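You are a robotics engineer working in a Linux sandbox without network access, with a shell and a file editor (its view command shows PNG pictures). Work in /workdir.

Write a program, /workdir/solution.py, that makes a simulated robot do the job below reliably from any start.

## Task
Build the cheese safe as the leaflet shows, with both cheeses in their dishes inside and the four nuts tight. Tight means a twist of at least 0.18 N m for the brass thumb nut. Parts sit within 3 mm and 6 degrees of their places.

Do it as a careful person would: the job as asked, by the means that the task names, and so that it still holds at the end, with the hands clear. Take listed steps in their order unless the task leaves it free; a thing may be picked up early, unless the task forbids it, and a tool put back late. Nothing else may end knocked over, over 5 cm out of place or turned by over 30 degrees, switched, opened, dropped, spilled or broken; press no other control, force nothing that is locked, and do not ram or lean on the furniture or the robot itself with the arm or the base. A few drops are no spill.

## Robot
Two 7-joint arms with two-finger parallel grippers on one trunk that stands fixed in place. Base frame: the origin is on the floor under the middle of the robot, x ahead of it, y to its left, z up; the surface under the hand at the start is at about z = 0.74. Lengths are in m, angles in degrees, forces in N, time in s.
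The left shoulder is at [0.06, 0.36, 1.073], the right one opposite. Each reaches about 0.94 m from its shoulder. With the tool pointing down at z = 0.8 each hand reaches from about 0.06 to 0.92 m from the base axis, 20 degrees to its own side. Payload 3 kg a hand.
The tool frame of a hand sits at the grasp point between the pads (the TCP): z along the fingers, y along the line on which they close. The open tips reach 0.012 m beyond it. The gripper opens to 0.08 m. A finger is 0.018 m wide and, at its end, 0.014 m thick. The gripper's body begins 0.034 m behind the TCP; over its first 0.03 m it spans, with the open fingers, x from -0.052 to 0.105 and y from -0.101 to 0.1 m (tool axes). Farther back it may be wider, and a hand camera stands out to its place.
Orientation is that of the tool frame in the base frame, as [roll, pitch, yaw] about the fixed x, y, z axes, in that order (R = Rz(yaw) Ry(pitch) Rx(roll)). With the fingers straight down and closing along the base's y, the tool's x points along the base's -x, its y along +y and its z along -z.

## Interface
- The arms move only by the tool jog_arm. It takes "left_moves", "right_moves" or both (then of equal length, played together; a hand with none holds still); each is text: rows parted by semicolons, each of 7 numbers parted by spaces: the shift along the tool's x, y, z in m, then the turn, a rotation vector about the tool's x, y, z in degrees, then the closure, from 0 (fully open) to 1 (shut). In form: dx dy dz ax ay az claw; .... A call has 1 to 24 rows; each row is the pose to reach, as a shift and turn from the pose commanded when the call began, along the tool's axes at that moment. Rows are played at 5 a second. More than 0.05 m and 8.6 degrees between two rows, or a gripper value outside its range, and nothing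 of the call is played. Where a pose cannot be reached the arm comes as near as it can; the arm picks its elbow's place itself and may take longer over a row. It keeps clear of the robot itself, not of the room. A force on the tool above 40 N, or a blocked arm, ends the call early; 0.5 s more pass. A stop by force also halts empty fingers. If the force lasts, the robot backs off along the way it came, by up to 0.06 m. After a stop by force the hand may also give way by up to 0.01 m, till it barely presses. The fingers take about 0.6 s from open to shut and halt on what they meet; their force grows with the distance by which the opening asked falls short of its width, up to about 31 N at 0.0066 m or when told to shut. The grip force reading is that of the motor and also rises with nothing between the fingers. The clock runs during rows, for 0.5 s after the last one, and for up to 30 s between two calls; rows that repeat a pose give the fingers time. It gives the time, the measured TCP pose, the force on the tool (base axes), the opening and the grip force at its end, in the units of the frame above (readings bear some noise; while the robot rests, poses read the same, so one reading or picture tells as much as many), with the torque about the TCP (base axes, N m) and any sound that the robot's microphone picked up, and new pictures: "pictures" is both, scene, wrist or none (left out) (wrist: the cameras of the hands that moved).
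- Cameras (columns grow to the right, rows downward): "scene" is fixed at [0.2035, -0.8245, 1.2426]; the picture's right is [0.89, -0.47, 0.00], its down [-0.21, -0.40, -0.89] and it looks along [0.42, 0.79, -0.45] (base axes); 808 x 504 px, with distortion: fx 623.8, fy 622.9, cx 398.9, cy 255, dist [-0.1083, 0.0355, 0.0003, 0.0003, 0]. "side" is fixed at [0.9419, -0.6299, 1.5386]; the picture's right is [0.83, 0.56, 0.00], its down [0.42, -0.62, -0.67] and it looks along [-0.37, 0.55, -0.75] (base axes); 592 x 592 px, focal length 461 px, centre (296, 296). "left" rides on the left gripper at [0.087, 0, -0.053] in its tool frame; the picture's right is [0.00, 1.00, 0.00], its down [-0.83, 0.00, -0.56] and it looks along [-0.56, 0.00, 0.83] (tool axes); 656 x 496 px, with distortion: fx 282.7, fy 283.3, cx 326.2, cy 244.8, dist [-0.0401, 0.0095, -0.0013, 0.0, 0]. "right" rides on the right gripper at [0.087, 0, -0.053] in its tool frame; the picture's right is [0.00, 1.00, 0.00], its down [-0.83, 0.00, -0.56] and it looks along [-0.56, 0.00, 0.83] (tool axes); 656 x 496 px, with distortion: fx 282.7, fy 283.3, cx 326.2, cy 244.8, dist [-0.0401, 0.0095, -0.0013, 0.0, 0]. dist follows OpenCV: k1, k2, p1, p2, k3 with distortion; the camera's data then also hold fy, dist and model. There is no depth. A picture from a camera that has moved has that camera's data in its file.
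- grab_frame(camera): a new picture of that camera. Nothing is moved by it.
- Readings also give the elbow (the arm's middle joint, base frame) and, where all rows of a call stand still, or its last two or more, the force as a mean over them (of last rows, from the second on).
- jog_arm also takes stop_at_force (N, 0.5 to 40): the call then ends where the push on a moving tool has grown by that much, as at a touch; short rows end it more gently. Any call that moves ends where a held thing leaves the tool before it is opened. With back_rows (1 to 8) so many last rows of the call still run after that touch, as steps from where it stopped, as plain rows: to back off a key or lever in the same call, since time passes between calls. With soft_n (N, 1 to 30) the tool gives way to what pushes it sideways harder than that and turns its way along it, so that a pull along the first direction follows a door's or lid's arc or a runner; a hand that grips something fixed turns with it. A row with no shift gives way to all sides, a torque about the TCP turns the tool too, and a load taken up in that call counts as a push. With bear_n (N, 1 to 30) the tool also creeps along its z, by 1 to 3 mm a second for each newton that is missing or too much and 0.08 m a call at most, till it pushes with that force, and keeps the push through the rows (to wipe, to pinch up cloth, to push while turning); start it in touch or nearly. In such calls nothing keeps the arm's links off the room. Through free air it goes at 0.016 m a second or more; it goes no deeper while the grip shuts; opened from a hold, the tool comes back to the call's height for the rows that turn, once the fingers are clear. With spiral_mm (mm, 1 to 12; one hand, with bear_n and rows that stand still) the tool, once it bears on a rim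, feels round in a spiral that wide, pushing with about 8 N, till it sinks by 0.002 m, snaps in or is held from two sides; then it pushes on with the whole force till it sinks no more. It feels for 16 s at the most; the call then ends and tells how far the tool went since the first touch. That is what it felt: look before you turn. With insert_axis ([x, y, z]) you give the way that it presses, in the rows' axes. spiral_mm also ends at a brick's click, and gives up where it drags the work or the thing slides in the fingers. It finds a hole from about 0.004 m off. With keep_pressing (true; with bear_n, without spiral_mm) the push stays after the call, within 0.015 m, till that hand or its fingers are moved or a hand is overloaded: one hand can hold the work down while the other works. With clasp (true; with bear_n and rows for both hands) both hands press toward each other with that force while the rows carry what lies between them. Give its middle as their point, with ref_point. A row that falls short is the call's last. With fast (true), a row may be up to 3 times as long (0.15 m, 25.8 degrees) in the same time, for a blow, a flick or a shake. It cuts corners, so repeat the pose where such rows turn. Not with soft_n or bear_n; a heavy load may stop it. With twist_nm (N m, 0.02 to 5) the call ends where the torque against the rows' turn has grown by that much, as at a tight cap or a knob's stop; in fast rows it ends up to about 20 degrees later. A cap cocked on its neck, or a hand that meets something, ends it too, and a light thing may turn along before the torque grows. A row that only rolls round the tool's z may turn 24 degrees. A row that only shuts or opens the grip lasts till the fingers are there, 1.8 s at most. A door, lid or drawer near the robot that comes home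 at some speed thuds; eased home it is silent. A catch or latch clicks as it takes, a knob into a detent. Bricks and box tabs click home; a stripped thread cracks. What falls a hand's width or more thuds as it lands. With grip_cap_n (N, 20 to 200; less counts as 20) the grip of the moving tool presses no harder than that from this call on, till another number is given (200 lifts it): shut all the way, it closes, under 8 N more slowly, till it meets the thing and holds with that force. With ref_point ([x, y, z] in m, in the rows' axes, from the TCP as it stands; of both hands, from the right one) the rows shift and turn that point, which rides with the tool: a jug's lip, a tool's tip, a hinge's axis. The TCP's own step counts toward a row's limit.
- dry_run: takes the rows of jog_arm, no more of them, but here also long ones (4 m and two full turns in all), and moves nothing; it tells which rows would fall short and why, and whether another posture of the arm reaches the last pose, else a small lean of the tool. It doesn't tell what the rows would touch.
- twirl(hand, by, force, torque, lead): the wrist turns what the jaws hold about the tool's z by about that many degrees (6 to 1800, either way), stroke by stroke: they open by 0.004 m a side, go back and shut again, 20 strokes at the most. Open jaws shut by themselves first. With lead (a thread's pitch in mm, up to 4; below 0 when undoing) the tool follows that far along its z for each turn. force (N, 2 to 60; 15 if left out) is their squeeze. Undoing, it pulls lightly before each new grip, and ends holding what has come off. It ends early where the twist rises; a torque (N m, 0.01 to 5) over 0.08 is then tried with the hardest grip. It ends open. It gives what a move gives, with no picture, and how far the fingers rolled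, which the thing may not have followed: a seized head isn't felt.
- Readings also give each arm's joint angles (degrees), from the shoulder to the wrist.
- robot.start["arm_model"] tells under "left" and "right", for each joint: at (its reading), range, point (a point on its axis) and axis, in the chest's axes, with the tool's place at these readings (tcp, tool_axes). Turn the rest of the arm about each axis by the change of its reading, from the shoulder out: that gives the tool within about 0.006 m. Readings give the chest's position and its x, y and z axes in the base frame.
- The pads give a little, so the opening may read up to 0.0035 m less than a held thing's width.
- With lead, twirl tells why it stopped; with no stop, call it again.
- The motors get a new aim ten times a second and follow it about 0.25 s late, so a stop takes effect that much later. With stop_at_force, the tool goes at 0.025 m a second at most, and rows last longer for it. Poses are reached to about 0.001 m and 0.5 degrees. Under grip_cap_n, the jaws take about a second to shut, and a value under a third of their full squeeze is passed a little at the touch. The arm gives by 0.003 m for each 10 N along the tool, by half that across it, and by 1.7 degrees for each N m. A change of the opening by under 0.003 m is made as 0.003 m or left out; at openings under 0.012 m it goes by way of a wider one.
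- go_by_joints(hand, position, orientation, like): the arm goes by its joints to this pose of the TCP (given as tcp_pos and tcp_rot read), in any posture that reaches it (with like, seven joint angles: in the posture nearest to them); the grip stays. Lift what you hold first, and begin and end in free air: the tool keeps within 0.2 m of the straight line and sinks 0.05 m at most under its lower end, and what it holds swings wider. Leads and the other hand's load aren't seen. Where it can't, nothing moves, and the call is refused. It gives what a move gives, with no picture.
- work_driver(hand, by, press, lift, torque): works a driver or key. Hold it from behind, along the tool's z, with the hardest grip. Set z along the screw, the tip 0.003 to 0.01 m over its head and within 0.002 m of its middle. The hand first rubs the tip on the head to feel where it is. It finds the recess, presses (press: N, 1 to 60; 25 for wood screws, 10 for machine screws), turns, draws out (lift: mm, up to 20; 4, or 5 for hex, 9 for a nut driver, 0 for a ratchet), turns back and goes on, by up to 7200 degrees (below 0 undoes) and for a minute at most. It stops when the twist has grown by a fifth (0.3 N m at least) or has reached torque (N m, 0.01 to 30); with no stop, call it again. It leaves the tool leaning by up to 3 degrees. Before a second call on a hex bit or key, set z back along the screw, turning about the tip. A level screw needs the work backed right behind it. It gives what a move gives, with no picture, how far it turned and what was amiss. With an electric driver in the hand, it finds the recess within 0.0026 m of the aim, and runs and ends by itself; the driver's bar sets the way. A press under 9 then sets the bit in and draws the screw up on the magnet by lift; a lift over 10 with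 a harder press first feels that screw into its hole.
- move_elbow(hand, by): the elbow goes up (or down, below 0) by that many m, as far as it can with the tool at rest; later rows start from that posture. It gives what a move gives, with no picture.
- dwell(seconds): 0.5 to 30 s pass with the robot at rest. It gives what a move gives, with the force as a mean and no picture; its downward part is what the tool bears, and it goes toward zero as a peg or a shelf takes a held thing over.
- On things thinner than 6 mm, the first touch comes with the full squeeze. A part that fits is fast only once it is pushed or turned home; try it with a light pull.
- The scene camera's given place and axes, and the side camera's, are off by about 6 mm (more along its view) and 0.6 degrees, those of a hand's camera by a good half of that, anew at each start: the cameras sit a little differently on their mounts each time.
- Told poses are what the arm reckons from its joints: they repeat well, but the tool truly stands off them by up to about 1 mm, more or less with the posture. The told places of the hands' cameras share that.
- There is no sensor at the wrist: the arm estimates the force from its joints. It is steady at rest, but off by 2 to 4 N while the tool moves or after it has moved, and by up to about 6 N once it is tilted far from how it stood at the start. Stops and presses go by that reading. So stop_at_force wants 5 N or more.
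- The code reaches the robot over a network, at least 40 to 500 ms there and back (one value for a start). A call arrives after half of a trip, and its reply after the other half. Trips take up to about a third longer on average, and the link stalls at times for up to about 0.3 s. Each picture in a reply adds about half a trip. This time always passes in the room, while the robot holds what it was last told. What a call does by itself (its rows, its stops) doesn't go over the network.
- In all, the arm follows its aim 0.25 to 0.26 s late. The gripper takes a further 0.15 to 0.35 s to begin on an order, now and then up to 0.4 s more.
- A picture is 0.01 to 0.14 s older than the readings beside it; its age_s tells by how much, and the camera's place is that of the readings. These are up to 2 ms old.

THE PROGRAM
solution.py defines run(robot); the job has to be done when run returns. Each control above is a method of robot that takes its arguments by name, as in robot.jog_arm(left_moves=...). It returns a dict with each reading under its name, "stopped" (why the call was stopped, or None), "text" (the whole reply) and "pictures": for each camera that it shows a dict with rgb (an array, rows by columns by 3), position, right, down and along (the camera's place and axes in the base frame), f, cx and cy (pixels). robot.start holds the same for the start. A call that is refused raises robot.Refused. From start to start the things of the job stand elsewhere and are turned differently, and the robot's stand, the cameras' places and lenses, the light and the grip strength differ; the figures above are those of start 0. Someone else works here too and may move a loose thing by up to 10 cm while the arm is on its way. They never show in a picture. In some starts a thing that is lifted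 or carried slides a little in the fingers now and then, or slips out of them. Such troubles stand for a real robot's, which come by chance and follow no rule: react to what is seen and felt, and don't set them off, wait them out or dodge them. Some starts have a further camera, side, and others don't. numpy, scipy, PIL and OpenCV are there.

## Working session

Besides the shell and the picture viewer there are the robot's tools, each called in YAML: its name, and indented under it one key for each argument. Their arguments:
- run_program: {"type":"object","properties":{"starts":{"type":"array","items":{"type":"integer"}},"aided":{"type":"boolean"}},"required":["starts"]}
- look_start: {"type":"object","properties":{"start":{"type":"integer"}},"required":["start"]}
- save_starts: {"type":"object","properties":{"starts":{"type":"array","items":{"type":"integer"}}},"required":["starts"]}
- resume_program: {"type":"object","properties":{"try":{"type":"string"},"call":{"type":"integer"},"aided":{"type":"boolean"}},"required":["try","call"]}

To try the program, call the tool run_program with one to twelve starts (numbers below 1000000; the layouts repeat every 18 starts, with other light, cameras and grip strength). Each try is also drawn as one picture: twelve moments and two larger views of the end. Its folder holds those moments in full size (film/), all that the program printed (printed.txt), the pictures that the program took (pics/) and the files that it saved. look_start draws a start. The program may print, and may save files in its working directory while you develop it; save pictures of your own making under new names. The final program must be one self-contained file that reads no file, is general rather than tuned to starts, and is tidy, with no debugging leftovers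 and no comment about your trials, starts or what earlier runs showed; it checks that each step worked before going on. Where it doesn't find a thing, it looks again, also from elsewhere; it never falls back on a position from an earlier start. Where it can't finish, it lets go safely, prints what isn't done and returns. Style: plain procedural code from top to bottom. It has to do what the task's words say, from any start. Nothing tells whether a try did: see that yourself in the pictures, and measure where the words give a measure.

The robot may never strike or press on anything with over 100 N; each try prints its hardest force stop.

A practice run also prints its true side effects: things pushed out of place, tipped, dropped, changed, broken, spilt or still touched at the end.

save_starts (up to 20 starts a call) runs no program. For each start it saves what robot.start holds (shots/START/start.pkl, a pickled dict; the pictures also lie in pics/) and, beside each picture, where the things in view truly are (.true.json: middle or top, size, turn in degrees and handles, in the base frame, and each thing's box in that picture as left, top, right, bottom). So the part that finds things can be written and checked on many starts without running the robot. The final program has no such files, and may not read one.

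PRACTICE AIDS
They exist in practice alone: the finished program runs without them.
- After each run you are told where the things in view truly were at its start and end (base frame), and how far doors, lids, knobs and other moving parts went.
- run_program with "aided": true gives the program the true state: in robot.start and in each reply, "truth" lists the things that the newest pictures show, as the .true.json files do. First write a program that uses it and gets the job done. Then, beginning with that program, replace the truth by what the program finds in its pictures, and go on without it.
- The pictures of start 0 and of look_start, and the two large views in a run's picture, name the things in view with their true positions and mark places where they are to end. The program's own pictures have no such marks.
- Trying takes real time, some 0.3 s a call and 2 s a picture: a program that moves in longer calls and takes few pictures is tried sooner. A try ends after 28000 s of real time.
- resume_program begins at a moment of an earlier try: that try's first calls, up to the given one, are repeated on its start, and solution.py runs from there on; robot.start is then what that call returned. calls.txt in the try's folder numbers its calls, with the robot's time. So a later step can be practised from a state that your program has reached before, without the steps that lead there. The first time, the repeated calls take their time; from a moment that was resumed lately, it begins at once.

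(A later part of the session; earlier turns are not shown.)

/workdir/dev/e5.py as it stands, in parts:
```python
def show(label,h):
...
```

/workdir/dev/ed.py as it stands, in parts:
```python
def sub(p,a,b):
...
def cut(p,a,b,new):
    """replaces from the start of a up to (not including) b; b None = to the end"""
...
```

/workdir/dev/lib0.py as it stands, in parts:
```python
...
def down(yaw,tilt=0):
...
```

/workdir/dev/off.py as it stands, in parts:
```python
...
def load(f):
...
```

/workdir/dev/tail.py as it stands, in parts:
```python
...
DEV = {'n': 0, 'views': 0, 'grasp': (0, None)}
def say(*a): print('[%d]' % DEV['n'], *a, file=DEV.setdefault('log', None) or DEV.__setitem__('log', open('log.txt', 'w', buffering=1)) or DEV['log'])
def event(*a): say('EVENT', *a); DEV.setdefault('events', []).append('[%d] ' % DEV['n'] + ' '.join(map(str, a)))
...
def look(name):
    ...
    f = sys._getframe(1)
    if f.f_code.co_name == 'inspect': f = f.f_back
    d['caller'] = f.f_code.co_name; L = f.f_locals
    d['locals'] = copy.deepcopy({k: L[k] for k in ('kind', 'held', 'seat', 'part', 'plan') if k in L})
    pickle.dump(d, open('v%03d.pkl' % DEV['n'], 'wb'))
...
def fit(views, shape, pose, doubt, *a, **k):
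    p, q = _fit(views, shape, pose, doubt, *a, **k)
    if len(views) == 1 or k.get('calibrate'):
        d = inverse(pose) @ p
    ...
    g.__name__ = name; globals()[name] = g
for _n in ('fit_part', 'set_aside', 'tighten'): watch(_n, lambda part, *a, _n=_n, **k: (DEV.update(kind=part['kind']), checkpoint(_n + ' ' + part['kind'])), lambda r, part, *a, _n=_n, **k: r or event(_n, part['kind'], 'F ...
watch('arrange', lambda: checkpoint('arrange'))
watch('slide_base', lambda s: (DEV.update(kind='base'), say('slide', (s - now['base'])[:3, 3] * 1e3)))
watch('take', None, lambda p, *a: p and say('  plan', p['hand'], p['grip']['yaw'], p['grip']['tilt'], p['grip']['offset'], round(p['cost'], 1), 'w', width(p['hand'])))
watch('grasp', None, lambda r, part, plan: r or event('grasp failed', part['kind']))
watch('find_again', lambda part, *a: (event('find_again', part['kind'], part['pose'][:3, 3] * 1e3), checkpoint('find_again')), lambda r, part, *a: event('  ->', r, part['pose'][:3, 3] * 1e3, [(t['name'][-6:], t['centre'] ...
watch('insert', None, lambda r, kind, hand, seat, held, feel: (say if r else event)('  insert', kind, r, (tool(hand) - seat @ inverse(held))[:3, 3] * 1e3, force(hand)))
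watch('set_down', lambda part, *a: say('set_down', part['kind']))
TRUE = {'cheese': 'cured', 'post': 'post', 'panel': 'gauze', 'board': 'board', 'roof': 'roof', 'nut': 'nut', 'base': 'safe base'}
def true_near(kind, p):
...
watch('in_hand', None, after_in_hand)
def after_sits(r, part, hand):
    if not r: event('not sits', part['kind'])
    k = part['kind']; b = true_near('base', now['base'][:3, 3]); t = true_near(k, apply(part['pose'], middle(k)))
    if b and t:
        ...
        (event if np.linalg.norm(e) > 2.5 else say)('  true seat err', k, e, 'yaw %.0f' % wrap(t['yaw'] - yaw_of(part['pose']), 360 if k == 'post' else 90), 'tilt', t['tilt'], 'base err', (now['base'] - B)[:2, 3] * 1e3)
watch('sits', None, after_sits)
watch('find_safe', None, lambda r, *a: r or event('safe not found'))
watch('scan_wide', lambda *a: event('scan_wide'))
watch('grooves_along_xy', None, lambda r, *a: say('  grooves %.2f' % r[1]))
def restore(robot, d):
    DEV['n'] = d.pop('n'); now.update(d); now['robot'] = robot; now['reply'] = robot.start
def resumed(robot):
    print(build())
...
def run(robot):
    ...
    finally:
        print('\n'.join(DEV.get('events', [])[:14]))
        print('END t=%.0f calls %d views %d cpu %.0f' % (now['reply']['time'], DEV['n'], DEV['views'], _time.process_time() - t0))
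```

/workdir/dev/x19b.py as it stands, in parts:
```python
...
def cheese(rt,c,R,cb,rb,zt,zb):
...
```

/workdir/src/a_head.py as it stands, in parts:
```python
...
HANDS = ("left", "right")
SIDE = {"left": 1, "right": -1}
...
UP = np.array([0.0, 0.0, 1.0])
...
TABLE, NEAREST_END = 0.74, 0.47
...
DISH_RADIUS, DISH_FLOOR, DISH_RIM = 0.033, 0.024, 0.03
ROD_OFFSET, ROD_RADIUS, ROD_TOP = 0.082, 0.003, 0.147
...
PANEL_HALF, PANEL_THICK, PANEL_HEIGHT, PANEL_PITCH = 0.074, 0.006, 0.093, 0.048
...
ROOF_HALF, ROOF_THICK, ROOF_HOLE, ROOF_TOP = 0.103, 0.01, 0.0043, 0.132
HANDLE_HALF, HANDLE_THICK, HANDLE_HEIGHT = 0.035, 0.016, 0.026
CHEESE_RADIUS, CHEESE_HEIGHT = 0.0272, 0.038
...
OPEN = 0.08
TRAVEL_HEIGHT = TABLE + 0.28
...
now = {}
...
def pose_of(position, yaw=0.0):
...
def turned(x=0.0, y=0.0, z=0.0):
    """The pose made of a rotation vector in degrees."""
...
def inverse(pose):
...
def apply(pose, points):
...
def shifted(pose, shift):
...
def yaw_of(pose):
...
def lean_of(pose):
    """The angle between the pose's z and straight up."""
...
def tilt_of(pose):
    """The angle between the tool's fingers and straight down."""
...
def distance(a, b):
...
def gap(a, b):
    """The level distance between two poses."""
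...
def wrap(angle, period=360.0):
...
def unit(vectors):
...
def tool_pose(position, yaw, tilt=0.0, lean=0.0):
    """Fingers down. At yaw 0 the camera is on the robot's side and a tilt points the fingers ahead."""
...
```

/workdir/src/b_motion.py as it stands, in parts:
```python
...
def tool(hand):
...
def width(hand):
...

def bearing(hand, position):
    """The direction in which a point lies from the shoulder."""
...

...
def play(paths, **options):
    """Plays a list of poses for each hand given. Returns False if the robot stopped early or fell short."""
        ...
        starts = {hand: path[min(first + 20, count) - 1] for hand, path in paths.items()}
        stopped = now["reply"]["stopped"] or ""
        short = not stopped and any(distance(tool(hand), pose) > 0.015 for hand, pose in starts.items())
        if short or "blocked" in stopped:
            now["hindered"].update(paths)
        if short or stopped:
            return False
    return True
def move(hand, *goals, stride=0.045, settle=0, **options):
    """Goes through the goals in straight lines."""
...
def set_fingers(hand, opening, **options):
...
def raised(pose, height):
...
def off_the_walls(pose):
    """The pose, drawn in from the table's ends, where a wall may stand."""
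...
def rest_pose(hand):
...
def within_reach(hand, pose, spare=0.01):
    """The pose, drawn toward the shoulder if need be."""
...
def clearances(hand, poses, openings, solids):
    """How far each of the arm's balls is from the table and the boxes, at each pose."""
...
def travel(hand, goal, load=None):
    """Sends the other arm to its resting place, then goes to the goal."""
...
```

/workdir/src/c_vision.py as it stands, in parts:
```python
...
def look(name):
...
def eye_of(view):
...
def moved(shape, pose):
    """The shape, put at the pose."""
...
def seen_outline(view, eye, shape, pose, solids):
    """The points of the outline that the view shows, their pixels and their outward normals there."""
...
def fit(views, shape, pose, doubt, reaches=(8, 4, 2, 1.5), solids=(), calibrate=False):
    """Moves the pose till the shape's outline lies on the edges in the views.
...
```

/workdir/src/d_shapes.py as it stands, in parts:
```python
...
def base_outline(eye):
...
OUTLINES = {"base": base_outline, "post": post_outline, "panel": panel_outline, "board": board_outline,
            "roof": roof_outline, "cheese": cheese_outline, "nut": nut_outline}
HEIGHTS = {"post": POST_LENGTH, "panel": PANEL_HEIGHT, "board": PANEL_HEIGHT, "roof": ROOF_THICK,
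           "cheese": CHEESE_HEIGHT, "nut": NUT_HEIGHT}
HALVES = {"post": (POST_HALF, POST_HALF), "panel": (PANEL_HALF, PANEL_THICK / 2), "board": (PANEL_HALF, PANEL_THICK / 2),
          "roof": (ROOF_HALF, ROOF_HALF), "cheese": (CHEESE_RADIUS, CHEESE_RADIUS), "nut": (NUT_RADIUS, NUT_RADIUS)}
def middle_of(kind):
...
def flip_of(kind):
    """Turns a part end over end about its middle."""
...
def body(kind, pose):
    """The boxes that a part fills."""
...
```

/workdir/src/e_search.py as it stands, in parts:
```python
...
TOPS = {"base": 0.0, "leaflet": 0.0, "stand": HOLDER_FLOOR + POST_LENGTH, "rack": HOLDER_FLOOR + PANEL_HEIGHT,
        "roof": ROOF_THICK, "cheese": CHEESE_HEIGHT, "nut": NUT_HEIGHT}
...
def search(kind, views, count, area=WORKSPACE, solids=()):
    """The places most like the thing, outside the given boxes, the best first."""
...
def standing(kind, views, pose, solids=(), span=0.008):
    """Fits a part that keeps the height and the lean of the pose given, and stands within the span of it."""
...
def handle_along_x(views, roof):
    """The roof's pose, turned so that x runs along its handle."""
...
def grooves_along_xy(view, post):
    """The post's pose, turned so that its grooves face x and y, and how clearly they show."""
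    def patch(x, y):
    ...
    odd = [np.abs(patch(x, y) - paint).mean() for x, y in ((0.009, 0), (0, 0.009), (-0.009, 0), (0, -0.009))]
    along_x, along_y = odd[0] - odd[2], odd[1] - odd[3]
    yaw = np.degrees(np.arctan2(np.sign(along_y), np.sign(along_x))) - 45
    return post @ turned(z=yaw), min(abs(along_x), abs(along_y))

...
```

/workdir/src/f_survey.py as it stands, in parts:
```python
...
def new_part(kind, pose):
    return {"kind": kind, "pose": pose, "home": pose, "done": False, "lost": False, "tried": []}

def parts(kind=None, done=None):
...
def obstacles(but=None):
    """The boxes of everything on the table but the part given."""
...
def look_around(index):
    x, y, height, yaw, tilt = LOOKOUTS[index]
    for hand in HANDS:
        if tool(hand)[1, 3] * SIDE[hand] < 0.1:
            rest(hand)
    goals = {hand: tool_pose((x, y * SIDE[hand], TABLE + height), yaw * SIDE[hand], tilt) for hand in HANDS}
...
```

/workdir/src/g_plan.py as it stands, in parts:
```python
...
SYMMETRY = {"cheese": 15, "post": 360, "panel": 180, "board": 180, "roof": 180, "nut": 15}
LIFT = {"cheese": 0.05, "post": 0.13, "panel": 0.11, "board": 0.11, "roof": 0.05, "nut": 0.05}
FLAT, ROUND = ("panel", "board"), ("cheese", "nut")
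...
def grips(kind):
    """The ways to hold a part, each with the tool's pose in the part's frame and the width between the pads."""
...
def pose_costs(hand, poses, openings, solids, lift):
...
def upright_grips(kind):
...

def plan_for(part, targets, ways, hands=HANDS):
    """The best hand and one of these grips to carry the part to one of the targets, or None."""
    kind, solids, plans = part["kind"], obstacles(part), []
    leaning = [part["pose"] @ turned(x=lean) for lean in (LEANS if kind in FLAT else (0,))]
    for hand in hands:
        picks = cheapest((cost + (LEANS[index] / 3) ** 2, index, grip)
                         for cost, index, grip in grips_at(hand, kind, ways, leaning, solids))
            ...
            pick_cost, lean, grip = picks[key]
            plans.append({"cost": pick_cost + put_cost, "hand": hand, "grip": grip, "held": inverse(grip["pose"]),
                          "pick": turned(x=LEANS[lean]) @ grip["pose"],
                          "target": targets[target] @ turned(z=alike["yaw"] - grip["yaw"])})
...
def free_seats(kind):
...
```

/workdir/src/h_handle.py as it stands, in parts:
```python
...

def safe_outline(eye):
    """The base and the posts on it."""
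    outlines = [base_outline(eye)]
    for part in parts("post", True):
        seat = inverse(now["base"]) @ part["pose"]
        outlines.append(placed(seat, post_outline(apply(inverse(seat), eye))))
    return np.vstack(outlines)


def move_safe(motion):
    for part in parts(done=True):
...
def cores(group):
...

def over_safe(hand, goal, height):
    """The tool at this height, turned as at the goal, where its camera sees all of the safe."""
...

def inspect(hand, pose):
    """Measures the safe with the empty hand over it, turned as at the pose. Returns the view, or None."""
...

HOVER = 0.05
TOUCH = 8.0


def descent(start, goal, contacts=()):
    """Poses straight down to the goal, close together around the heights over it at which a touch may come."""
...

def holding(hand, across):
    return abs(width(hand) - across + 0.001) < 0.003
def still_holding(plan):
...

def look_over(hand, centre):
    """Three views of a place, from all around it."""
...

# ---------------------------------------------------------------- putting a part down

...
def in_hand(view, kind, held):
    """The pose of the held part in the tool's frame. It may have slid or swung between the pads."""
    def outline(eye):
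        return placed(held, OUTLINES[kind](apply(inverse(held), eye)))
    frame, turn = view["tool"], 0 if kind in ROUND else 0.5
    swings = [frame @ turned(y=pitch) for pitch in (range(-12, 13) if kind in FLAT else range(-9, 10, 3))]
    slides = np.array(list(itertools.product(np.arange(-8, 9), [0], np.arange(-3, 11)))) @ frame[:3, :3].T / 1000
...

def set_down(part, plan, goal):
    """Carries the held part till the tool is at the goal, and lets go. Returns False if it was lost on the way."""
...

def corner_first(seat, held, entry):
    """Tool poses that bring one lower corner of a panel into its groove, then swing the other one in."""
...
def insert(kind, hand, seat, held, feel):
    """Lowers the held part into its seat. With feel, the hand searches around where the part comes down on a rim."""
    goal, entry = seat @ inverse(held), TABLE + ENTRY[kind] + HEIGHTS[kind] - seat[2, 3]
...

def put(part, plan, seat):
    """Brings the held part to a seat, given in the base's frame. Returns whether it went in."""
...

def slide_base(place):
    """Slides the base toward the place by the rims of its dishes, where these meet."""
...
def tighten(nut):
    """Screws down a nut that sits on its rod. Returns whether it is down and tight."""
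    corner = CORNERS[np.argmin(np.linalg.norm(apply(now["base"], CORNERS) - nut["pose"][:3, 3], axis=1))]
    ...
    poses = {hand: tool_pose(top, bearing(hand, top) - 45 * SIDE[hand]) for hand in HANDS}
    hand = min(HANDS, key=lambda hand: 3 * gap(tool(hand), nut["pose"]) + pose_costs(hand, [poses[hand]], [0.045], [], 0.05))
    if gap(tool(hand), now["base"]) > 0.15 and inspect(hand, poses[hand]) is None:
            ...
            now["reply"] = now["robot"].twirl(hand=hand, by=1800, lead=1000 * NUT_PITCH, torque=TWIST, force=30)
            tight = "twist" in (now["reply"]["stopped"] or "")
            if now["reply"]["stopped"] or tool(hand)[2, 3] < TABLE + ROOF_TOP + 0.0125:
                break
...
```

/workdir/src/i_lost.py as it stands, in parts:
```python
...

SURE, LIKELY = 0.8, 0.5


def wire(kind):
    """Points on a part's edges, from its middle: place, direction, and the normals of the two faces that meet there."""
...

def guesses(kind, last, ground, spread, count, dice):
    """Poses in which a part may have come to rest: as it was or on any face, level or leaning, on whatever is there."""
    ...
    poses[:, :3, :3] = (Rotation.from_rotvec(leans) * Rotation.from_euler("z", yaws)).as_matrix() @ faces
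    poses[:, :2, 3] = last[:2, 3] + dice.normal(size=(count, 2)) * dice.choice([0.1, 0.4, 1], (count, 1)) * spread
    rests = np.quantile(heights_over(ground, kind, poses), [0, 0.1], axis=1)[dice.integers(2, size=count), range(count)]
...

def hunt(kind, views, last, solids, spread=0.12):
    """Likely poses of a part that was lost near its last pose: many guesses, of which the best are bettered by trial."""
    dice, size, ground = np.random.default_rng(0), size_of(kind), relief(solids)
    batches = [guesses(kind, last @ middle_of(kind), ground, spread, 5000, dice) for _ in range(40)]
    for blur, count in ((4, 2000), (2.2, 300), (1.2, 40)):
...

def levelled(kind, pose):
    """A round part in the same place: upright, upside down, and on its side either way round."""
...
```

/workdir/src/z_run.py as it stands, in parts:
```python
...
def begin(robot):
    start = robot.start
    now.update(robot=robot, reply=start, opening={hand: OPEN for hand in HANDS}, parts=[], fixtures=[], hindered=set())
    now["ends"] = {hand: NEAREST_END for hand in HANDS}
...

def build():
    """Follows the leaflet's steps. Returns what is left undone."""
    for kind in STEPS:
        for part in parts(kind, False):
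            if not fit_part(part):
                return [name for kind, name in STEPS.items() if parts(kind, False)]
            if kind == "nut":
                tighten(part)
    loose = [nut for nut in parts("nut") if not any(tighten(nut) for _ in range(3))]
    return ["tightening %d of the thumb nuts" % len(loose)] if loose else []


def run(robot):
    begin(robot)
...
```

View /workdir/dev/b.png

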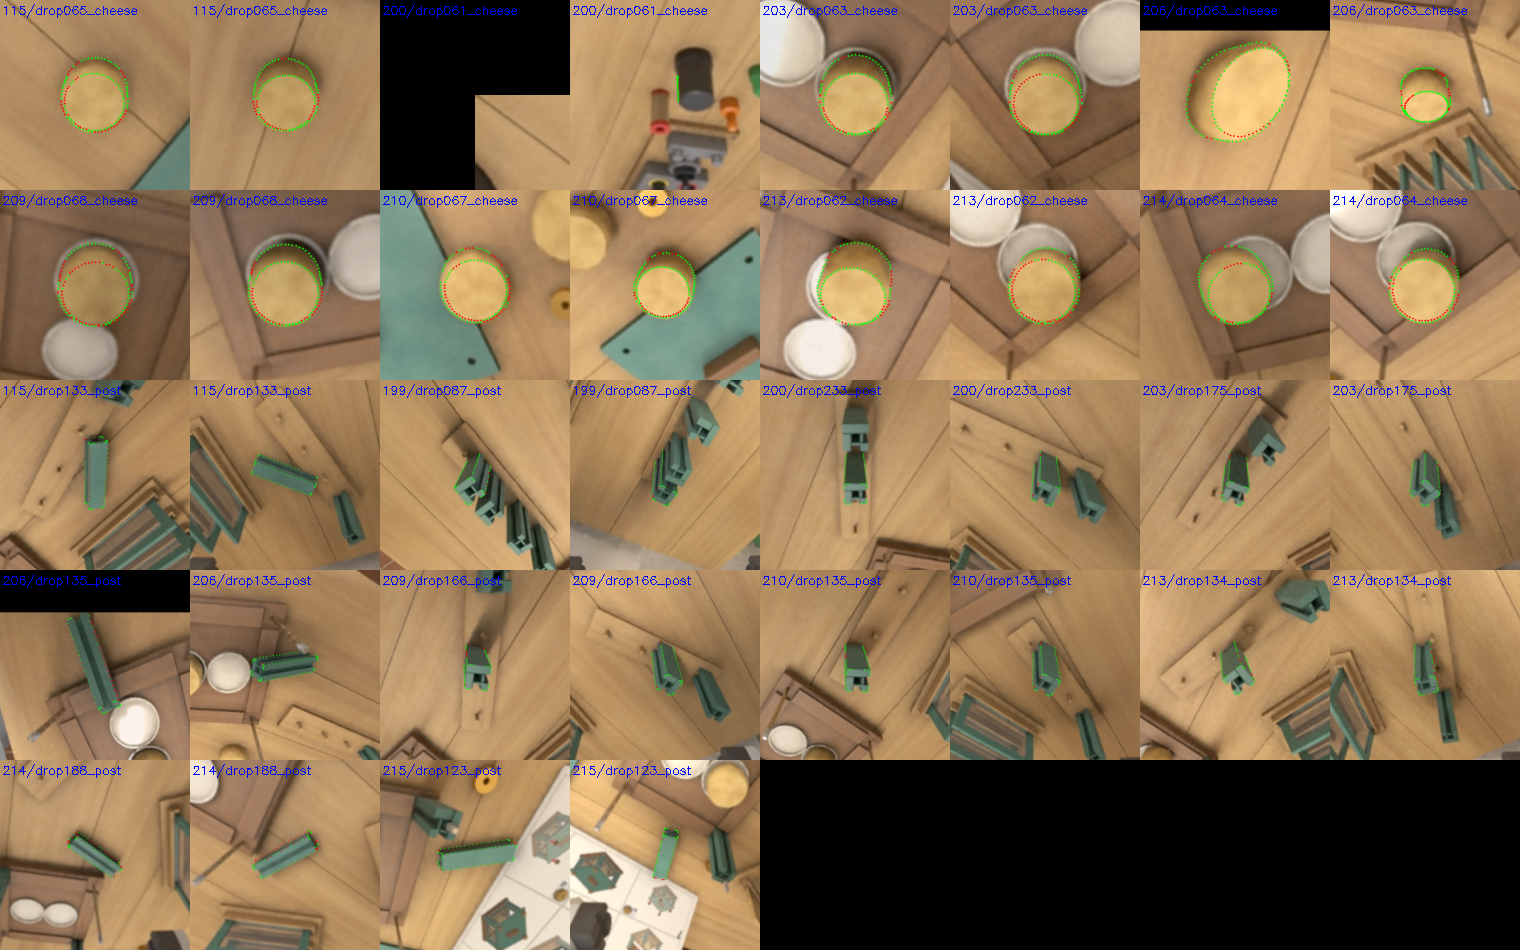

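View /workdir/dev/c.png

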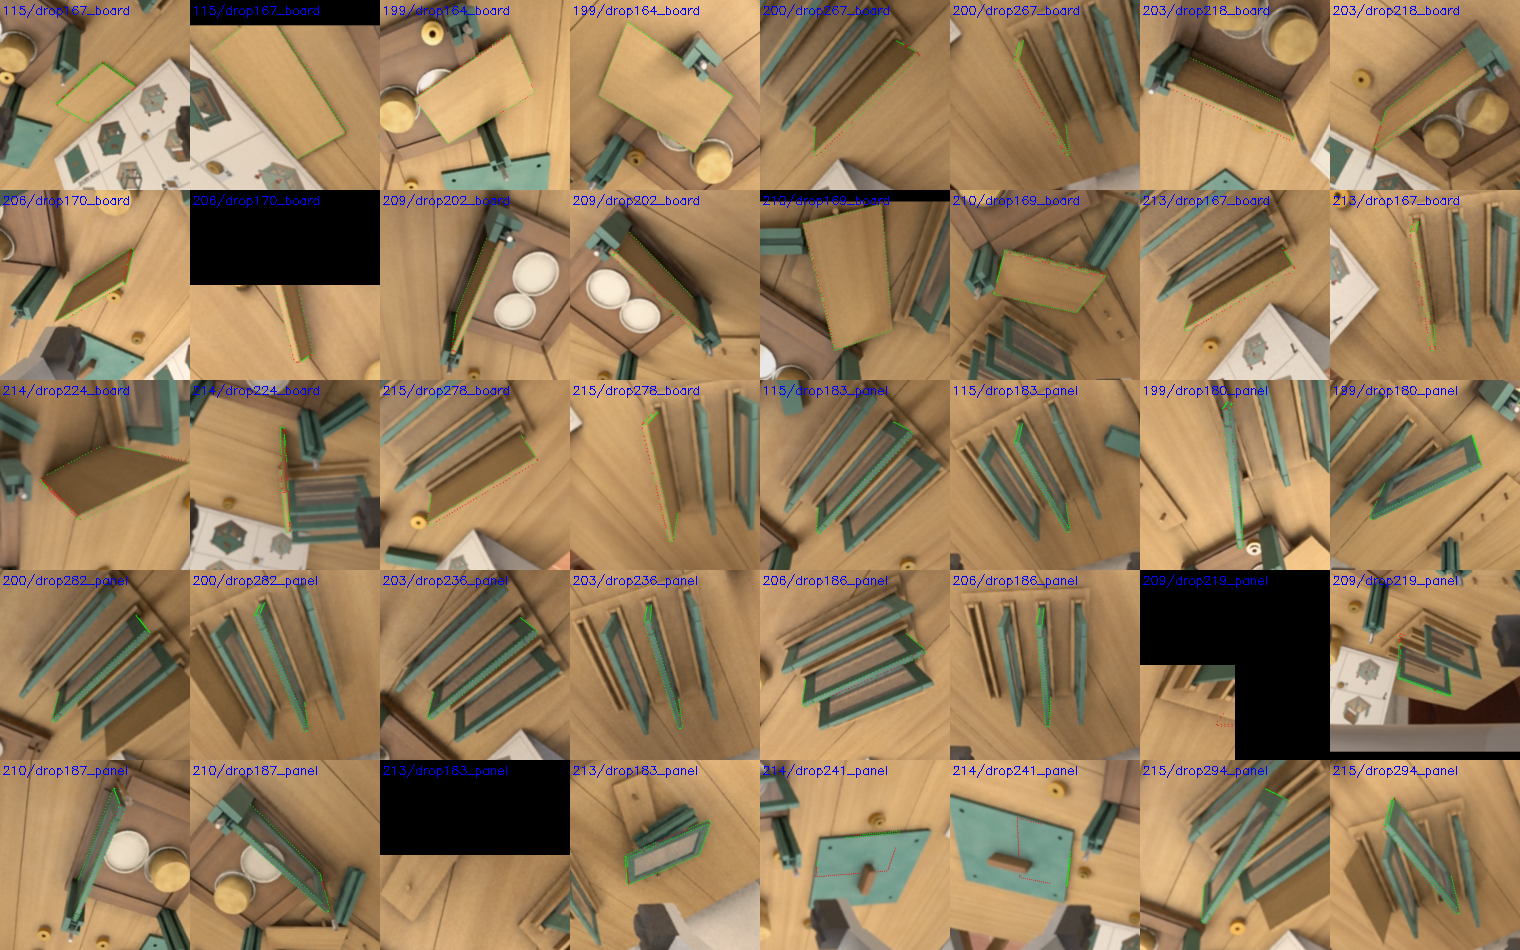

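```bash
cd /workdir && cat > /tmp/e.py <<'EOF'
exec(open('/workdir/dev/ed.py').read())
cut('i_lost.py','def levelled(',None,'''def top_up(kind, pose, last):
    """Of a part's two ends, takes for the top the one that lies higher, or further from where it fell."""
    return max((pose, pose @ flip_of(kind)), key=lambda end: end[2, 3] + 0.5 * gap(end, last))


def levelled(kind, pose):
    """A round part at the same place, standing and on its side; a nut also the other way round."""
    middle = pose_of((pose @ middle_of(kind))[:3, 3], np.degrees(np.arctan2(pose[1, 2], pose[0, 2])))
    return [middle @ turned(y=slant) @ inverse(middle_of(kind)) for slant in range(0, 360 if kind == "nut" else 180, 90)]


def best_fit(kind, views, poses, solids):
    """The best of the free fits that start from these poses, and its merit. What hardly shows counts for less."""
    shape, best = OUTLINES[kind], (None, 0.0)
    if kind in ROUND:
        poses = poses + [level for pose in poses for level in levelled(kind, pose)]
    for pose in poses:
        pose = handle_along_x(views, pose) if kind == "roof" else pose
        pose, share = fit(views, shape, pose, (0.004, 0.004, 0.004, 6, 6, 6 * (kind not in ROUND)), (6, 3, 2, 1.5), solids)
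        shown = sum(len(seen_outline(view, eye_of(view), shape, pose, solids)[0]) for view in views)
        merit = share * min(1.0, shown / (1.3 * len(shape(np.ones(3)))))
        best = (pose, merit) if merit > best[1] else best
    return best


def empty_homes(part):
    """Where parts of its shape stood at the start, and no other one stands now."""
    alike = [other for other in parts() if HALVES[other["kind"]] == HALVES[part["kind"]]]
    return [other["home"] for other in alike
            if all(gap(other["home"], third["pose"]) > 0.02 for third in alike if third is not part)]


def locate(part, views):
    """Where the views show a lost part, or None. It may well have fallen into a seat, or back to where it was."""
    kind, last, solids = part["kind"], part["pose"], obstacles(part)
    places = [standing(kind, views, pose, solids, 0.012)[0] for pose in [last] + empty_homes(part) + free_seats(kind)
              if gap(pose, last) < 0.15]
    places += search(kind, views, 3, solids=solids) if kind in TOPS else []
    fits = [best_fit(kind, views, places, solids)]
    if fits[0][1] < 0.75:
        fits.append(best_fit(kind, views, [top_up(kind, pose, last) for pose in hunt(kind, views, last, solids)], solids))
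    pose, merit = max(fits, key=lambda result: result[1])
    return pose if merit > 0.55 else None


def look_over(hand, centre):
    """Three views of a place, from all around it."""
    views, now["opening"][hand] = [], OPEN
    for turn in (0, 115, -115):
        pose = tool_pose((*centre[:2], TRAVEL_HEIGHT), bearing(hand, centre) + (turn - 45) * SIDE[hand])
        travel(hand, within_reach(hand, off_the_walls(pose @ pose_of((0.03, 0, 0))), 0.02))
        views.append(look(hand))
    return views


def find_again(part):
    """Looks for a lost part from around its last place, then from the lookouts, and at last from around where it is."""
    lookouts = [(0, 1), (2, 3, 4)]
    for _ in range(3):
        centre = part["pose"] @ middle_of(part["kind"])
        views = look_over(nearest_hand(centre), centre[:3, 3])
        if gap(centre, now["base"]) < 0.15:
            find_safe(views[-1])
        pose = locate(part, views)
        while pose is None and lookouts:
            views += [view for index in lookouts.pop(0) for view in look_around(index)]
            pose = locate(part, views)
        if pose is None:
            return False
        part["pose"], part["lost"] = pose, False
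        if gap(pose, centre) < 0.13:
            break
    return True


''')
sub('i_lost.py','''SURE, LIKELY = 0.8, 0.5


''','')
sub('i_lost.py','def hunt(kind, views, last, solids, spread=0.12):','def hunt(kind, views, last, solids):')
sub('i_lost.py','ground, spread, 5000, dice)','ground, 5000, dice)')
sub('i_lost.py','def guesses(kind, last, ground, spread, count, dice):','def guesses(kind, last, ground, count, dice):')
sub('i_lost.py','dice.choice([0.1, 0.4, 1], (count, 1)) * spread','dice.choice([0.012, 0.05, 0.1, 0.18], (count, 1))')
sub('b_motion.py','''def bearing(''','''def nearest_hand(pose):
    return min(HANDS, key=lambda hand: gap(tool(hand), pose))


def bearing(''')

cut('h_handle.py','def safe_outline(','def move_safe(','''def safe_outline(eye):
    """The base and the posts on it."""
    posts = [moved(post_outline, inverse(now["base"]) @ part["pose"])(eye) for part in parts("post", True)]
    return np.vstack([base_outline(eye)] + posts)


''')
cut('h_handle.py','def over_safe(','def inspect(','''def over_safe(hand, goal, height, aim=(-0.38, 0, 0.92), short=0.0):
    """The tool at this height, turned as at the goal, where its camera's aim falls this short of the safe's middle."""
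    pose = raised(goal, height)
    eye, aim = apply(pose, now["mount"][hand][:3, 3]), pose[:3, :3] @ aim
    seen = eye + aim * (TABLE + DISH_FLOOR + CHEESE_HEIGHT - eye[2]) / aim[2]
    return within_reach(hand, shifted(pose, (now["base"][:3, 3] - seen + short * pose[:3, 0]) * (1, 1, 0)))


''')
cut('h_handle.py','def descent(','def holding(','''def lower(hand, goal, contacts=(), way=UP):
    """Goes down the way to the goal till it touches, slowly around the heights over it at which that may happen."""
    offset = (tool(hand) - goal)[:3, 3]
    path, height = [], offset @ way
    if np.linalg.norm(offset - height * way) > 0.01:
        return False
    while height > 0 or not path:
        slow = any(-0.006 < height - contact < 0.008 for contact in contacts)
        height = max(0.0, height - (0.002 if slow else 0.005))
        path.append(shifted(goal, height * way))
    return play({hand: path}, stop_at_force=TOUCH)


''')
cut('h_handle.py','def look_over(','# ---------------------------------------------------------------- putting','''def viewpoint(part, plan):
    """Where the hand stops to look before it takes the part. A panel shows best from a little aside."""
    hand, pick = plan["hand"], part["pose"] @ plan["pick"]
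    aside = pick[:3, 1] * np.sign(pick[:3, 1] @ (now["shoulder"][hand] - pick[:3, 3]))
    poses = [shifted(pick, HOVER * UP + 0.025 * aside), shifted(pick, HOVER * UP)]
    roomy = clearances(hand, poses[:1], plan["grip"]["opening"], obstacles()).min() > 0.005
    return within_reach(hand, poses[0] if part["kind"] in FLAT and roomy else poses[1], 0.003)


def grasp(part, plan):
    """From the viewpoint, takes hold of the part and draws it up. Returns whether it came along."""
    kind, hand, grip, goal = part["kind"], plan["hand"], plan["grip"], part["pose"] @ plan["pick"]
    way = unit(UP - goal[2, 1] * goal[:3, 1])
    if move(hand, shifted(goal, 0.025 * way), settle=2) and lower(hand, goal, way=way):
        set_fingers(hand, 0.0, grip_cap_n=20 if kind == "cheese" else 200)
        if (holding(hand, grip["width"]) and move(hand, shifted(goal, 0.03 * UP), stride=0.01)
                and move(hand, shifted(goal, LIFT[kind] * UP))):
            return True
    if holding(hand, grip["width"]):
        lower(hand, goal)
    let_go(hand, grip["opening"])
    part["lost"] = True
    part["tried"].append((hand, grip["key"]))
    return False


def take(part, plan):
    """Looks at the part from close by and picks it up. Returns False if it isn't as planned, or didn't come along."""
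    kind, hand, before = part["kind"], plan["hand"], part["pose"]
    now["opening"][hand] = plan["grip"]["opening"]
    if not travel(hand, viewpoint(part, plan)):
        return False
    view = look(hand)
    pose, share = standing(kind, [view], before, obstacles(part), 0.003 if kind == "board" else 0.008)
    part["lost"] = share < (0.35 if kind == "board" else 0.45)
    if part["lost"]:
        return False
    part["pose"] = grooves_along_xy(view, pose) if kind == "post" and lean_of(pose) < 30 else pose
    return (part["pose"][:3, :3] * before[:3, :3]).sum(0).min() > 0.9 and grasp(part, plan)


''')
cut('h_handle.py','''    def outline(eye):''','''    swings =''','''    frame, outline, turn = view["tool"], moved(OUTLINES[kind], held), 0 if kind in ROUND else 0.5
''')
cut('h_handle.py','def set_down(','def corner_first(','''def set_down(part, plan, target):
    """Carries the held part to the target and lets go. Returns whether it stands there."""
    kind, hand = part["kind"], plan["hand"]
    above = within_reach(hand, shifted(target @ inverse(plan["held"]), LIFT[kind] * UP), 0.003)
    if travel(hand, above, load_of(kind, plan["held"])) or still_holding(plan):
        plan["held"] = in_hand(look(hand), kind, plan["held"])
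        goal = target @ inverse(plan["held"])
        move(hand, shifted(goal, (LIFT[kind] - 0.02) * UP), settle=1)
        lower(hand, shifted(goal, -0.001 * UP), (0.002, 0.025) if kind in FLAT else (0.002,))
    part["pose"] = tool(hand) @ plan["held"]
    part["lost"] = distance(part["pose"], target) > 0.003 or lean_of(target) > 10 or not still_holding(plan)
    part["pose"] = part["pose"] if part["lost"] else target
    let_go(hand, plan["grip"]["opening"])
    return not part["lost"]


''')
cut('h_handle.py','def put(','def slide_base(','''def watch_pose(kind, hand, above, held):
    """Where the hand stops to see the safe and its load. A panel's lower corner shows best against a cheese."""
    if kind in FLAT:
        corner = apply(held, (np.sign(held[0, 0]) * PANEL_HALF, 0, -PANEL_HEIGHT))
        return over_safe(hand, above, 0.0, corner - now["mount"][hand][:3, 3], 0.048)
    return above if kind == "roof" else over_safe(hand, above, TABLE + 0.26 * (kind == "nut"))


def put(part, plan, seat):
    """Brings the held part to a seat, given in the base's frame. Returns whether it went in."""
    kind, hand = part["kind"], plan["hand"]
    rise = max(ROD_TOP, ROOF_TOP + HANDLE_HEIGHT * (kind == "nut")) + HEIGHTS[kind] - seat[2, 3] + 0.025
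    for attempt in range(3):
        above = shifted(now["base"] @ seat @ inverse(plan["held"]), rise * UP)
        watch = watch_pose(kind, hand, above, plan["held"])
        if attempt:
            arrived = move(hand, raised(tool(hand), above[2, 3]), stride=0.01) and move(hand, watch, settle=1)
        else:
            arrived = travel(hand, watch, load_of(kind, plan["held"]))
        if arrived:
            view = look(hand)
            plan["held"] = in_hand(view, kind, plan["held"])
            if ((kind == "roof" or find_safe(view, body(kind, tool(hand) @ plan["held"])))
                    and insert(kind, hand, now["base"] @ seat, plan["held"], attempt > 0 and kind not in ("cheese", *FLAT))
                    and holding(hand, plan["grip"]["width"])):
                return True
        if not still_holding(plan):
            return False
    move(hand, raised(tool(hand), above[2, 3]), stride=0.01)
    return False


def to_seat(part, plan):
    """Picks the part up and puts it into the plan's seat, or else back to where it was."""
    seat = inverse(now["base"]) @ plan["target"]
    if take(part, plan):
        origin = part["pose"] @ plan["pick"] @ plan["held"]
        if put(part, plan, seat):
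            let_go(plan["hand"], plan["grip"]["opening"])
            part["pose"] = now["base"] @ seat
        else:
            set_down(part, plan, origin)


def sits(part):
    """If the part seems to be at a free seat, looks whether it is really there. If so, it counts as done."""
    kind, hand = part["kind"], nearest_hand(part["pose"])
    seats = [seat for seat in free_seats(kind) if distance(seat, part["pose"]) < 0.005 and lean_of(part["pose"]) < 8]
    if not seats:
        return False
    part["pose"], part["done"] = seats[0], True
    view, good = inspect(hand, tool(hand)), False
    if view is not None:
        doubt = (0.002 * (kind not in FLAT), 0.002, 0.002, 0, 0, 2 * (kind not in ROUND))
        pose, share = fit([view], OUTLINES[kind], part["pose"], doubt, (6, 3, 2, 1.5), cores(parts(done=True)))
        pose = grooves_along_xy(view, pose) if kind == "post" else pose
        good = (share > 0.3 and gap(pose, part["pose"]) < 0.003 and distance(pose, part["pose"]) < 0.004
                and abs(wrap(yaw_of(pose) - yaw_of(part["pose"]))) < 6)
    part["done"] = good
    return good


def plan_to_ease(part, keep_clear=()):
    """A plan that leaves the part where it is easier to take: upright if that can be done, or else lying."""
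    kind = part["kind"]
    if kind in FLAT:
        return plan_for(part, [home for home in empty_homes(part) if gap(home, part["pose"]) > 0.01], grips(kind))
    plans = (plan_for(part, resting_poses(part, slant, keep_clear), grips(kind)) for slant in (0, 90, 180))
    return next((plan for plan in plans if plan), None)


def fit_part(part):
    """Takes a part to a free seat, by way of the table if need be. Returns whether it sits there."""
    kind, now["hindered"] = part["kind"], set()
    for attempt in itertools.count():
        if part["lost"] and not find_again(part):
            return False
        if sits(part) or attempt == ATTEMPTS:
            return part["done"]
        if kind == "roof":
            inspect(min(HANDS, key=lambda hand: gap(rest_pose(hand), part["pose"])), tool_pose(UP, 0))
        if plan := plan_for(part, free_seats(kind), upright_grips(kind)):
            to_seat(part, plan)
        elif not (plan := plan_to_ease(part)):
            return False
        elif take(part, plan):
            set_down(part, plan, plan["target"])


# ---------------------------------------------------------------- making room

def set_aside(part, keep_clear=()):
    """Moves a part to a free place on the table. Returns whether it got there."""
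    now["hindered"] = set()
    for _ in range(ATTEMPTS):
        plan = plan_to_ease(part, keep_clear)
        if plan and take(part, plan) and set_down(part, plan, plan["target"]):
            return True
        if not plan or part["lost"] and not find_again(part):
            break
    return False


''')
sub('h_handle.py','''HOVER = 0.05
TOUCH = 8.0
''','''HOVER, TOUCH, ATTEMPTS = 0.05, 8.0, 12
''')
sub('h_handle.py','''pose_costs(hand, [poses[hand]], [0.045], [], 0.05))''','''pose_costs(hand, poses[hand], 0.045, [], 0.05)[0])''')
sub('h_handle.py','''            tight = "twist" in (now["reply"]["stopped"] or "")
''','''            tight = "twist" in (now["reply"]["stopped"] or "") and abs(now["reply"]["fingers rolled"]) < 45
''')
sub('h_handle.py','''Returns whether it is down and tight."""''','''Returns whether it is down, and so tight that it would hardly turn."""''')
sub('e_search.py','''    """The post's pose, turned so that its grooves face x and y, and how clearly they show."""''','''    """The post's pose, turned so that its grooves face x and y."""''')
sub('e_search.py','''    along_x, along_y = odd[0] - odd[2], odd[1] - odd[3]
    yaw = np.degrees(np.arctan2(np.sign(along_y), np.sign(along_x))) - 45
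    return post @ turned(z=yaw), min(abs(along_x), abs(along_y))''','''    return post @ turned(z=np.degrees(np.arctan2(np.sign(odd[1] - odd[3]), np.sign(odd[0] - odd[2]))) - 45)''')
sub('g_plan.py','def plan_for(part, targets, ways, hands=HANDS):','def plan_for(part, targets, ways):')
sub('g_plan.py','''    for hand in hands:
        picks''','''    for hand in sorted(set(HANDS) - now["hindered"]):
        picks''')
sub('g_plan.py','''            plans.append({"cost": pick_cost + put_cost, "hand": hand, "grip": grip, "held": inverse(grip["pose"]),
''','''            cost = pick_cost + put_cost + 2 * part["tried"].count((hand, key))
            plans.append({"cost": cost, "hand": hand, "grip": grip, "held": inverse(grip["pose"]),
''')
cut('z_run.py','def build(','def run(','''def build():
    """Follows the leaflet's steps. A part that fails gets a second turn after the others. Returns what is left undone."""
    for kind in STEPS:
        for part in parts(kind) * 2:
            if not part["done"] and fit_part(part) and kind == "nut":
                tighten(part)
        if parts(kind, False):
            return [name for kind, name in STEPS.items() if parts(kind, False)]
    loose = [nut for nut in parts("nut") if not any(tighten(nut) for _ in range(5))]
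    return ["tightening %d of the thumb nuts" % len(loose)] if loose else []


''')
EOF
python3 /tmp/e.py; git -C /workdir status 2>/dev/null | head -2; grep -n "descent\|find_again" src/*.py
```

```text
src/h_handle.py:277:        if part["lost"] and not find_again(part):
src/h_handle.py:300:        if not plan or part["lost"] and not find_again(part):
src/i_lost.py:171:def find_again(part):
```

```bash
cd /workdir && cat > /tmp/e.py <<'EOF'
exec(open('/workdir/dev/ed.py').read())
sub('f_survey.py',''', "lost": False, "tried": []}''',''', "lost": False}''')
sub('b_motion.py','''        stopped = now["reply"]["stopped"] or ""
        short = not stopped and any(distance(tool(hand), pose) > 0.015 for hand, pose in starts.items())
        if short or "blocked" in stopped:
            now["hindered"].update(paths)
        if short or stopped:
            return False''','''        if now["reply"]["stopped"] or any(distance(tool(hand), pose) > 0.015 for hand, pose in starts.items()):
            return False''')
sub('z_run.py','fixtures=[], hindered=set())','fixtures=[], tried=[])')
sub('g_plan.py','''    for hand in sorted(set(HANDS) - now["hindered"]):
        picks''','''    for hand in HANDS:
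        tried = [key for who, key in now["tried"] if who == hand]
        picks''')
sub('g_plan.py','''2 * part["tried"].count((hand, key))''','''3 * max(0, tried.count(key) - 1) + max(0, len(tried) - 2)''')
sub('g_plan.py','''to one of the targets, or None."""''','''to one of the targets, or None.

    A grip or a hand that has been tried again and again counts as worse.
    """''')
sub('h_handle.py','''    if holding(hand, grip["width"]):
        lower(hand, goal)
    let_go(hand, grip["opening"])
    part["lost"] = True
    part["tried"].append((hand, grip["key"]))
''','''        if still_holding(plan):
            lower(hand, goal)
    let_go(hand, grip["opening"])
    part["lost"] = True
''')
sub('h_handle.py','''    now["opening"][hand] = plan["grip"]["opening"]
    if not travel''','''    now["opening"][hand] = plan["grip"]["opening"]
    now["tried"].append((hand, plan["grip"]["key"]))
    if not travel''')
sub('h_handle.py','''kind, now["hindered"] = part["kind"], set()''','''kind, now["tried"] = part["kind"], []''')
sub('h_handle.py','''    now["hindered"] = set()
''','''    now["tried"] = []
''')
cut('h_handle.py','def set_down(','def corner_first(','''def bring_down(hand, goal, contacts, feel):
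    """Lowers the held part. With feel, the hand searches around where it meets a rim. Returns whether it got down."""
    aim = goal
    for _ in range(3):
        lower(hand, shifted(aim, -0.001 * UP), contacts)
        if tool(hand)[2, 3] - goal[2, 3] < 0.003:
            return True
        if not feel or gap(tool(hand), goal) > 0.005 or width(hand) < 0.002:
            break
        play({hand: [tool(hand)] * 2}, bear_n=8, spiral_mm=4, insert_axis=(-tool(hand)[2, :3]).tolist())
        aim = shifted(goal, (tool(hand) - goal)[:3, 3] * (1, 1, 0))
    return False


def set_down(part, plan, target):
    """Carries the held part to the target, or as near as it gets, and lets go. Returns whether it stands there."""
    kind, hand = part["kind"], plan["hand"]
    above = within_reach(hand, shifted(target @ inverse(plan["held"]), LIFT[kind] * UP), 0.003)
    if holding(hand, plan["grip"]["width"]) and (travel(hand, above, load_of(kind, plan["held"])) or still_holding(plan)):
        plan["held"] = in_hand(look(hand), kind, plan["held"])
        goal = target @ inverse(plan["held"])
        move(hand, shifted(goal, (LIFT[kind] - 0.02) * UP), settle=1)
        if still_holding(plan):
            below = shifted(tool(hand), (goal - tool(hand))[2, 3] * UP)
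            bring_down(hand, goal if gap(goal, below) < 0.005 else below, (0.002, 0.025), kind in FLAT)
    pose = tool(hand) @ plan["held"]
    part["lost"] = distance(pose, target) > 0.003 or lean_of(target) > 10 or not still_holding(plan)
    part["pose"] = pose if part["lost"] else target
    let_go(hand, plan["grip"]["opening"])
    return not part["lost"]


''')
cut('h_handle.py','''    for _ in range(3):
        lower(hand, shifted(goal, -0.001 * UP), (entry, 0.004))''','def watch_pose(','''    return bring_down(hand, goal, (entry, 0.004), feel)


''')
sub('h_handle.py','''"""Lowers the held part into its seat. With feel, the hand searches around where the part comes down on a rim."""''','''"""Lowers the held part into its seat. Returns whether it got all the way down."""''')
cut('h_handle.py','def sits(','def plan_to_ease(','''def seat_of(kind, pose):
    """The free seat that a part at this pose is in, or None."""
    for seat in free_seats(kind):
        turn = wrap(yaw_of(pose) - yaw_of(seat), SYMMETRY[kind])
        if gap(pose, seat) < 0.003 and distance(pose, seat) < 0.004 and lean_of(pose) < 6 and abs(turn) < 8:
            return seat
    return None


def sits(part):
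    """If the part should be in a seat, looks whether it is. Then it counts as done."""
    kind, hand, seat = part["kind"], nearest_hand(part["pose"]), seat_of(part["kind"], part["pose"])
    if seat is None:
        return False
    part["pose"], part["done"] = seat, True
    view, solids = inspect(hand, tool(hand)), cores(parts(done=True))
    part["done"] = False
    if view is not None:
        doubt = (0.002 * (kind not in FLAT), 0.002, 0.002, 0, 0, 2 * (kind not in ROUND))
        pose, share = fit([view], OUTLINES[kind], part["pose"], doubt, (6, 3, 2, 1.5), solids)
        pose = grooves_along_xy(view, pose) if kind == "post" else pose
        part["done"] = share > 0.3 and seat_of(kind, pose) is not None
        part["pose"] = part["pose"] if part["done"] else pose
    return part["done"]


''')
sub('h_handle.py','''    plans = (plan_for(part, resting_poses(part, slant, keep_clear), grips(kind)) for slant in (0, 90, 180))
''','''    slants = [slant for slant in (0, 90, 180) if abs(slant - lean_of(part["pose"]) + 45) < 90]
    plans = (plan_for(part, resting_poses(part, slant, keep_clear), grips(kind)) for slant in slants)
''')
s=open('/workdir/dev/tail.py').read()
s=s.replace("""lambda r, part, *a, _n=_n, **k: r or event(_n, part['kind'], 'FAILED'))""","""lambda r, part, *a, _n=_n, **k: r or (say if _n == 'tighten' else event)(_n, part['kind'], 'FAILED'))""")
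s=s.replace("""watch('take', None, lambda p, *a: p and say('  plan', p['hand'], p['grip']['yaw'], p['grip']['tilt'], p['grip']['offset'], round(p['cost'], 1), 'w', width(p['hand'])))""",
"""watch('take', lambda part, p: say('  plan', part['kind'], p['hand'], p['grip']['yaw'], p['grip']['tilt'], p['grip']['key'], round(p['cost'], 1), 'tool tilt %.0f -> %.0f' % (tilt_of(part['pose'] @ p['pick']), tilt_of(p['target'] @ p['grip']['pose'])), 'target', p['target'][:3, 3] * 1e3, 'lean %.0f' % lean_of(p['target'])))
watch('plan_to_ease', None, lambda p, part, *a: event('ease', part['kind'], 'lean %.0f' % lean_of(part['pose']), p and '-> %.0f cost %.1f' % (lean_of(p['target']), p['cost'])))
watch('best_fit', None, lambda r, *a: say('  best_fit %.2f' % r[1]))""")
s=s.replace("""lambda r, part, *a: event('  ->', r, part['pose'][:3, 3] * 1e3, [(t['name'][-6:], t['centre'], t['tilt']) for t in DEV.get('truth') or [] if t['tilt'] > 8]))""","""lambda r, part, *a: event('  ->', r, (part['pose'] @ middle_of(part['kind']))[:3, 3] * 1e3, 'lean %.0f' % lean_of(part['pose']), [(t['centre'], t['tilt']) for t in [true_near(part['kind'], part['pose'][:3, 3])] if t]))""")
s=s.replace("""def after_sits(r, part, hand):
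    if not r: event('not sits', part['kind'])
""","""def after_sits(r, part):
    if not r:
        if DEV['n'] > DEV['sits']: event('not sits', part['kind'])
        return
""").replace("watch('sits', None, after_sits)","watch('sits', lambda part: DEV.update(sits=DEV['n']), after_sits)")
s=s.replace("watch('grooves_along_xy', None, lambda r, *a: say('  grooves %.2f' % r[1]))\n","")
s=s.replace("watch('set_down', lambda part, *a: say('set_down', part['kind']))","watch('set_down', lambda part, *a: say('set_down', part['kind']), lambda r, part, plan, t: say('  set_down', r, (tool(plan['hand']) @ plan['held'] - t)[:3, 3] * 1e3))")
s=s.replace("""    DEV['n'] = d.pop('n'); now.update(d); now['robot'] = robot; now['reply'] = robot.start
""","""    DEV['n'] = d.pop('n'); now.update(d); now['robot'] = robot; now['reply'] = robot.start; now.setdefault('tried', [])
    for p in now['parts']: p.setdefault('lost', False); p.setdefault('home', p['pose'])
""")
s=s.replace("print('\\n'.join(DEV.get('events', [])[:14]))","print('\\n'.join(e[:170] for e in DEV.get('events', [])[:DEV.get('show', 16)]))")
s=s.replace("for k in ('kind', 'held', 'seat', 'part', 'plan') if k in L})","for k in ('kind', 'held', 'seat', 'part', 'plan', 'target') if k in L})")
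s=s.replace("if f.f_code.co_name == 'inspect': f = f.f_back","if f.f_code.co_name in ('inspect', 'look_over'): f = f.f_back")
s=s.replace("    if len(views) == 1 or k.get('calibrate'):","    if (len(views) == 1 or k.get('calibrate')) and sys._getframe(1).f_code.co_name != 'best_fit':")
open('/workdir/dev/tail.py','w').write(s)
EOF
python3 /tmp/e.py; sed -n '/^def insert/,/^def watch_pose/p' src/h_handle.py; cat dev/x4.py | head -40; dev/build.sh dev dev/notwirl.py; python3 -m pyflakes solution.py 2>&1 | head
```

```text
def insert(kind, hand, seat, held, feel):
    """Lowers the held part into its seat. Returns whether it got all the way down."""
    goal, entry = seat @ inverse(held), TABLE + ENTRY[kind] + HEIGHTS[kind] - seat[2, 3]
    way = corner_first(seat, held, entry) if kind in FLAT else [shifted(goal, (entry + 0.012) * UP)]
    if not move(hand, raised(way[0], tool(hand)[2, 3]), way[0], settle=1):
        return False
    if way[1:] and not move(hand, *way[1:], stride=0.002, stop_at_force=TOUCH):
        return False
    return bring_down(hand, goal, (entry, 0.004), feel)


def watch_pose(kind, hand, above, held):
exec(open('/workdir/dev/fake.py').read())
for s in map(int,sys.argv[1:]) if sys.argv[1:] else range(18):
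    fake(s); out=[]; t0=time.time()
    shift=best_shift(); out.append('shift %.2f %.2f -> %.2f %.2f'%(*shift[:2],*(now['base'][:2,3]+shift[:2])))
    def relay(p,keep,why):
        pl=plan_for(p,resting_poses(p,0,keep),grips(p["kind"])); out.append('[%s %s %s]'%(why,p['kind'],'--' if pl is None else '%.0f %.2f'%(pl['cost'],gap(p['pose'],pl['target']))))
        if pl: p['pose']=pl['target']
    for p in in_the_way(shift): relay(p,swept(shift),'way')
    now['base']=shifted(now['base'],shift)
    for p in parts('roof')+parts('nut'):
        t=trouble_beside(now["base"],ways_to_take(p)); out.append("t%.1f"%t)
        if t>AWKWARD: relay(p,(),"later")
    for kind in ('cheese','post','board','panel','roof','nut'):
        for p in parts(kind):
            pl=plan_for(p,free_seats(kind),upright_grips(kind))
            if pl is None: out.append(kind+':--'); continue
            g=pl['grip']; lean=lean_of(pl['pick']@pl['held'])
            out.append('%s:%s%s%s%s/%.0f'%(kind[:2],pl['hand'][0],g['tilt'] or '','o' if abs(g['pose'][0,3])>.01 else '','L%.0f'%lean if lean>1 else '',pl['cost'])); p['pose']=pl['target']; p['done']=True
    print(s,' '.join(out),round(time.time()-t0,1))
2018 solution.py
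python3.13: No module named pyflakes
```

```bash
cd /workdir && sed -i 's/    fake(s); out=\[\]/    fake(s); now["tried"]=[]; out=[]/' dev/x4.py && python3 dev/x4.py 0 7 16 && cp -r src src_bak3
```

```text
0 shift -0.14 0.00 -> 0.51 0.02 t0.3 t2.4 t1.7 t3.2 [later nut 6 0.39] t3.9 [later nut 8 0.16] ch:r/1 ch:r/1 po:l/2 po:l/3 po:l/2 po:l/3 bo:l21oL3/8 pa:l/1 pa:l/2 pa:l/1 ro:r/0 nu:r/4 nu:r/2 nu:r/3 nu:l/2 3.1
7 shift -0.06 0.00 -> 0.50 0.10 t0.3 t2.8 t2.4 t2.4 t2.7 ch:l/2 ch:r/1 po:l/3 po:l/3 po:l/3 po:l/2 bo:l/1 pa:l/2 pa:l/1 pa:l/1 ro:r/1 nu:r/4 nu:r/4 nu:r/4 nu:l12/4 2.1
16 shift 0.00 0.00 -> 0.44 -0.09 t0.3 t2.5 t4.0 [later nut 3 0.10] t1.7 t2.4 ch:r/3 ch:r-12/3 po:r/3 po:l/3 po:l/3 po:l/4 bo:l/2 pa:l/2 pa:l/2 pa:l/1 ro:r/0 nu:r/3 nu:r/2 nu:r/2 nu:r12/4 4.0
```

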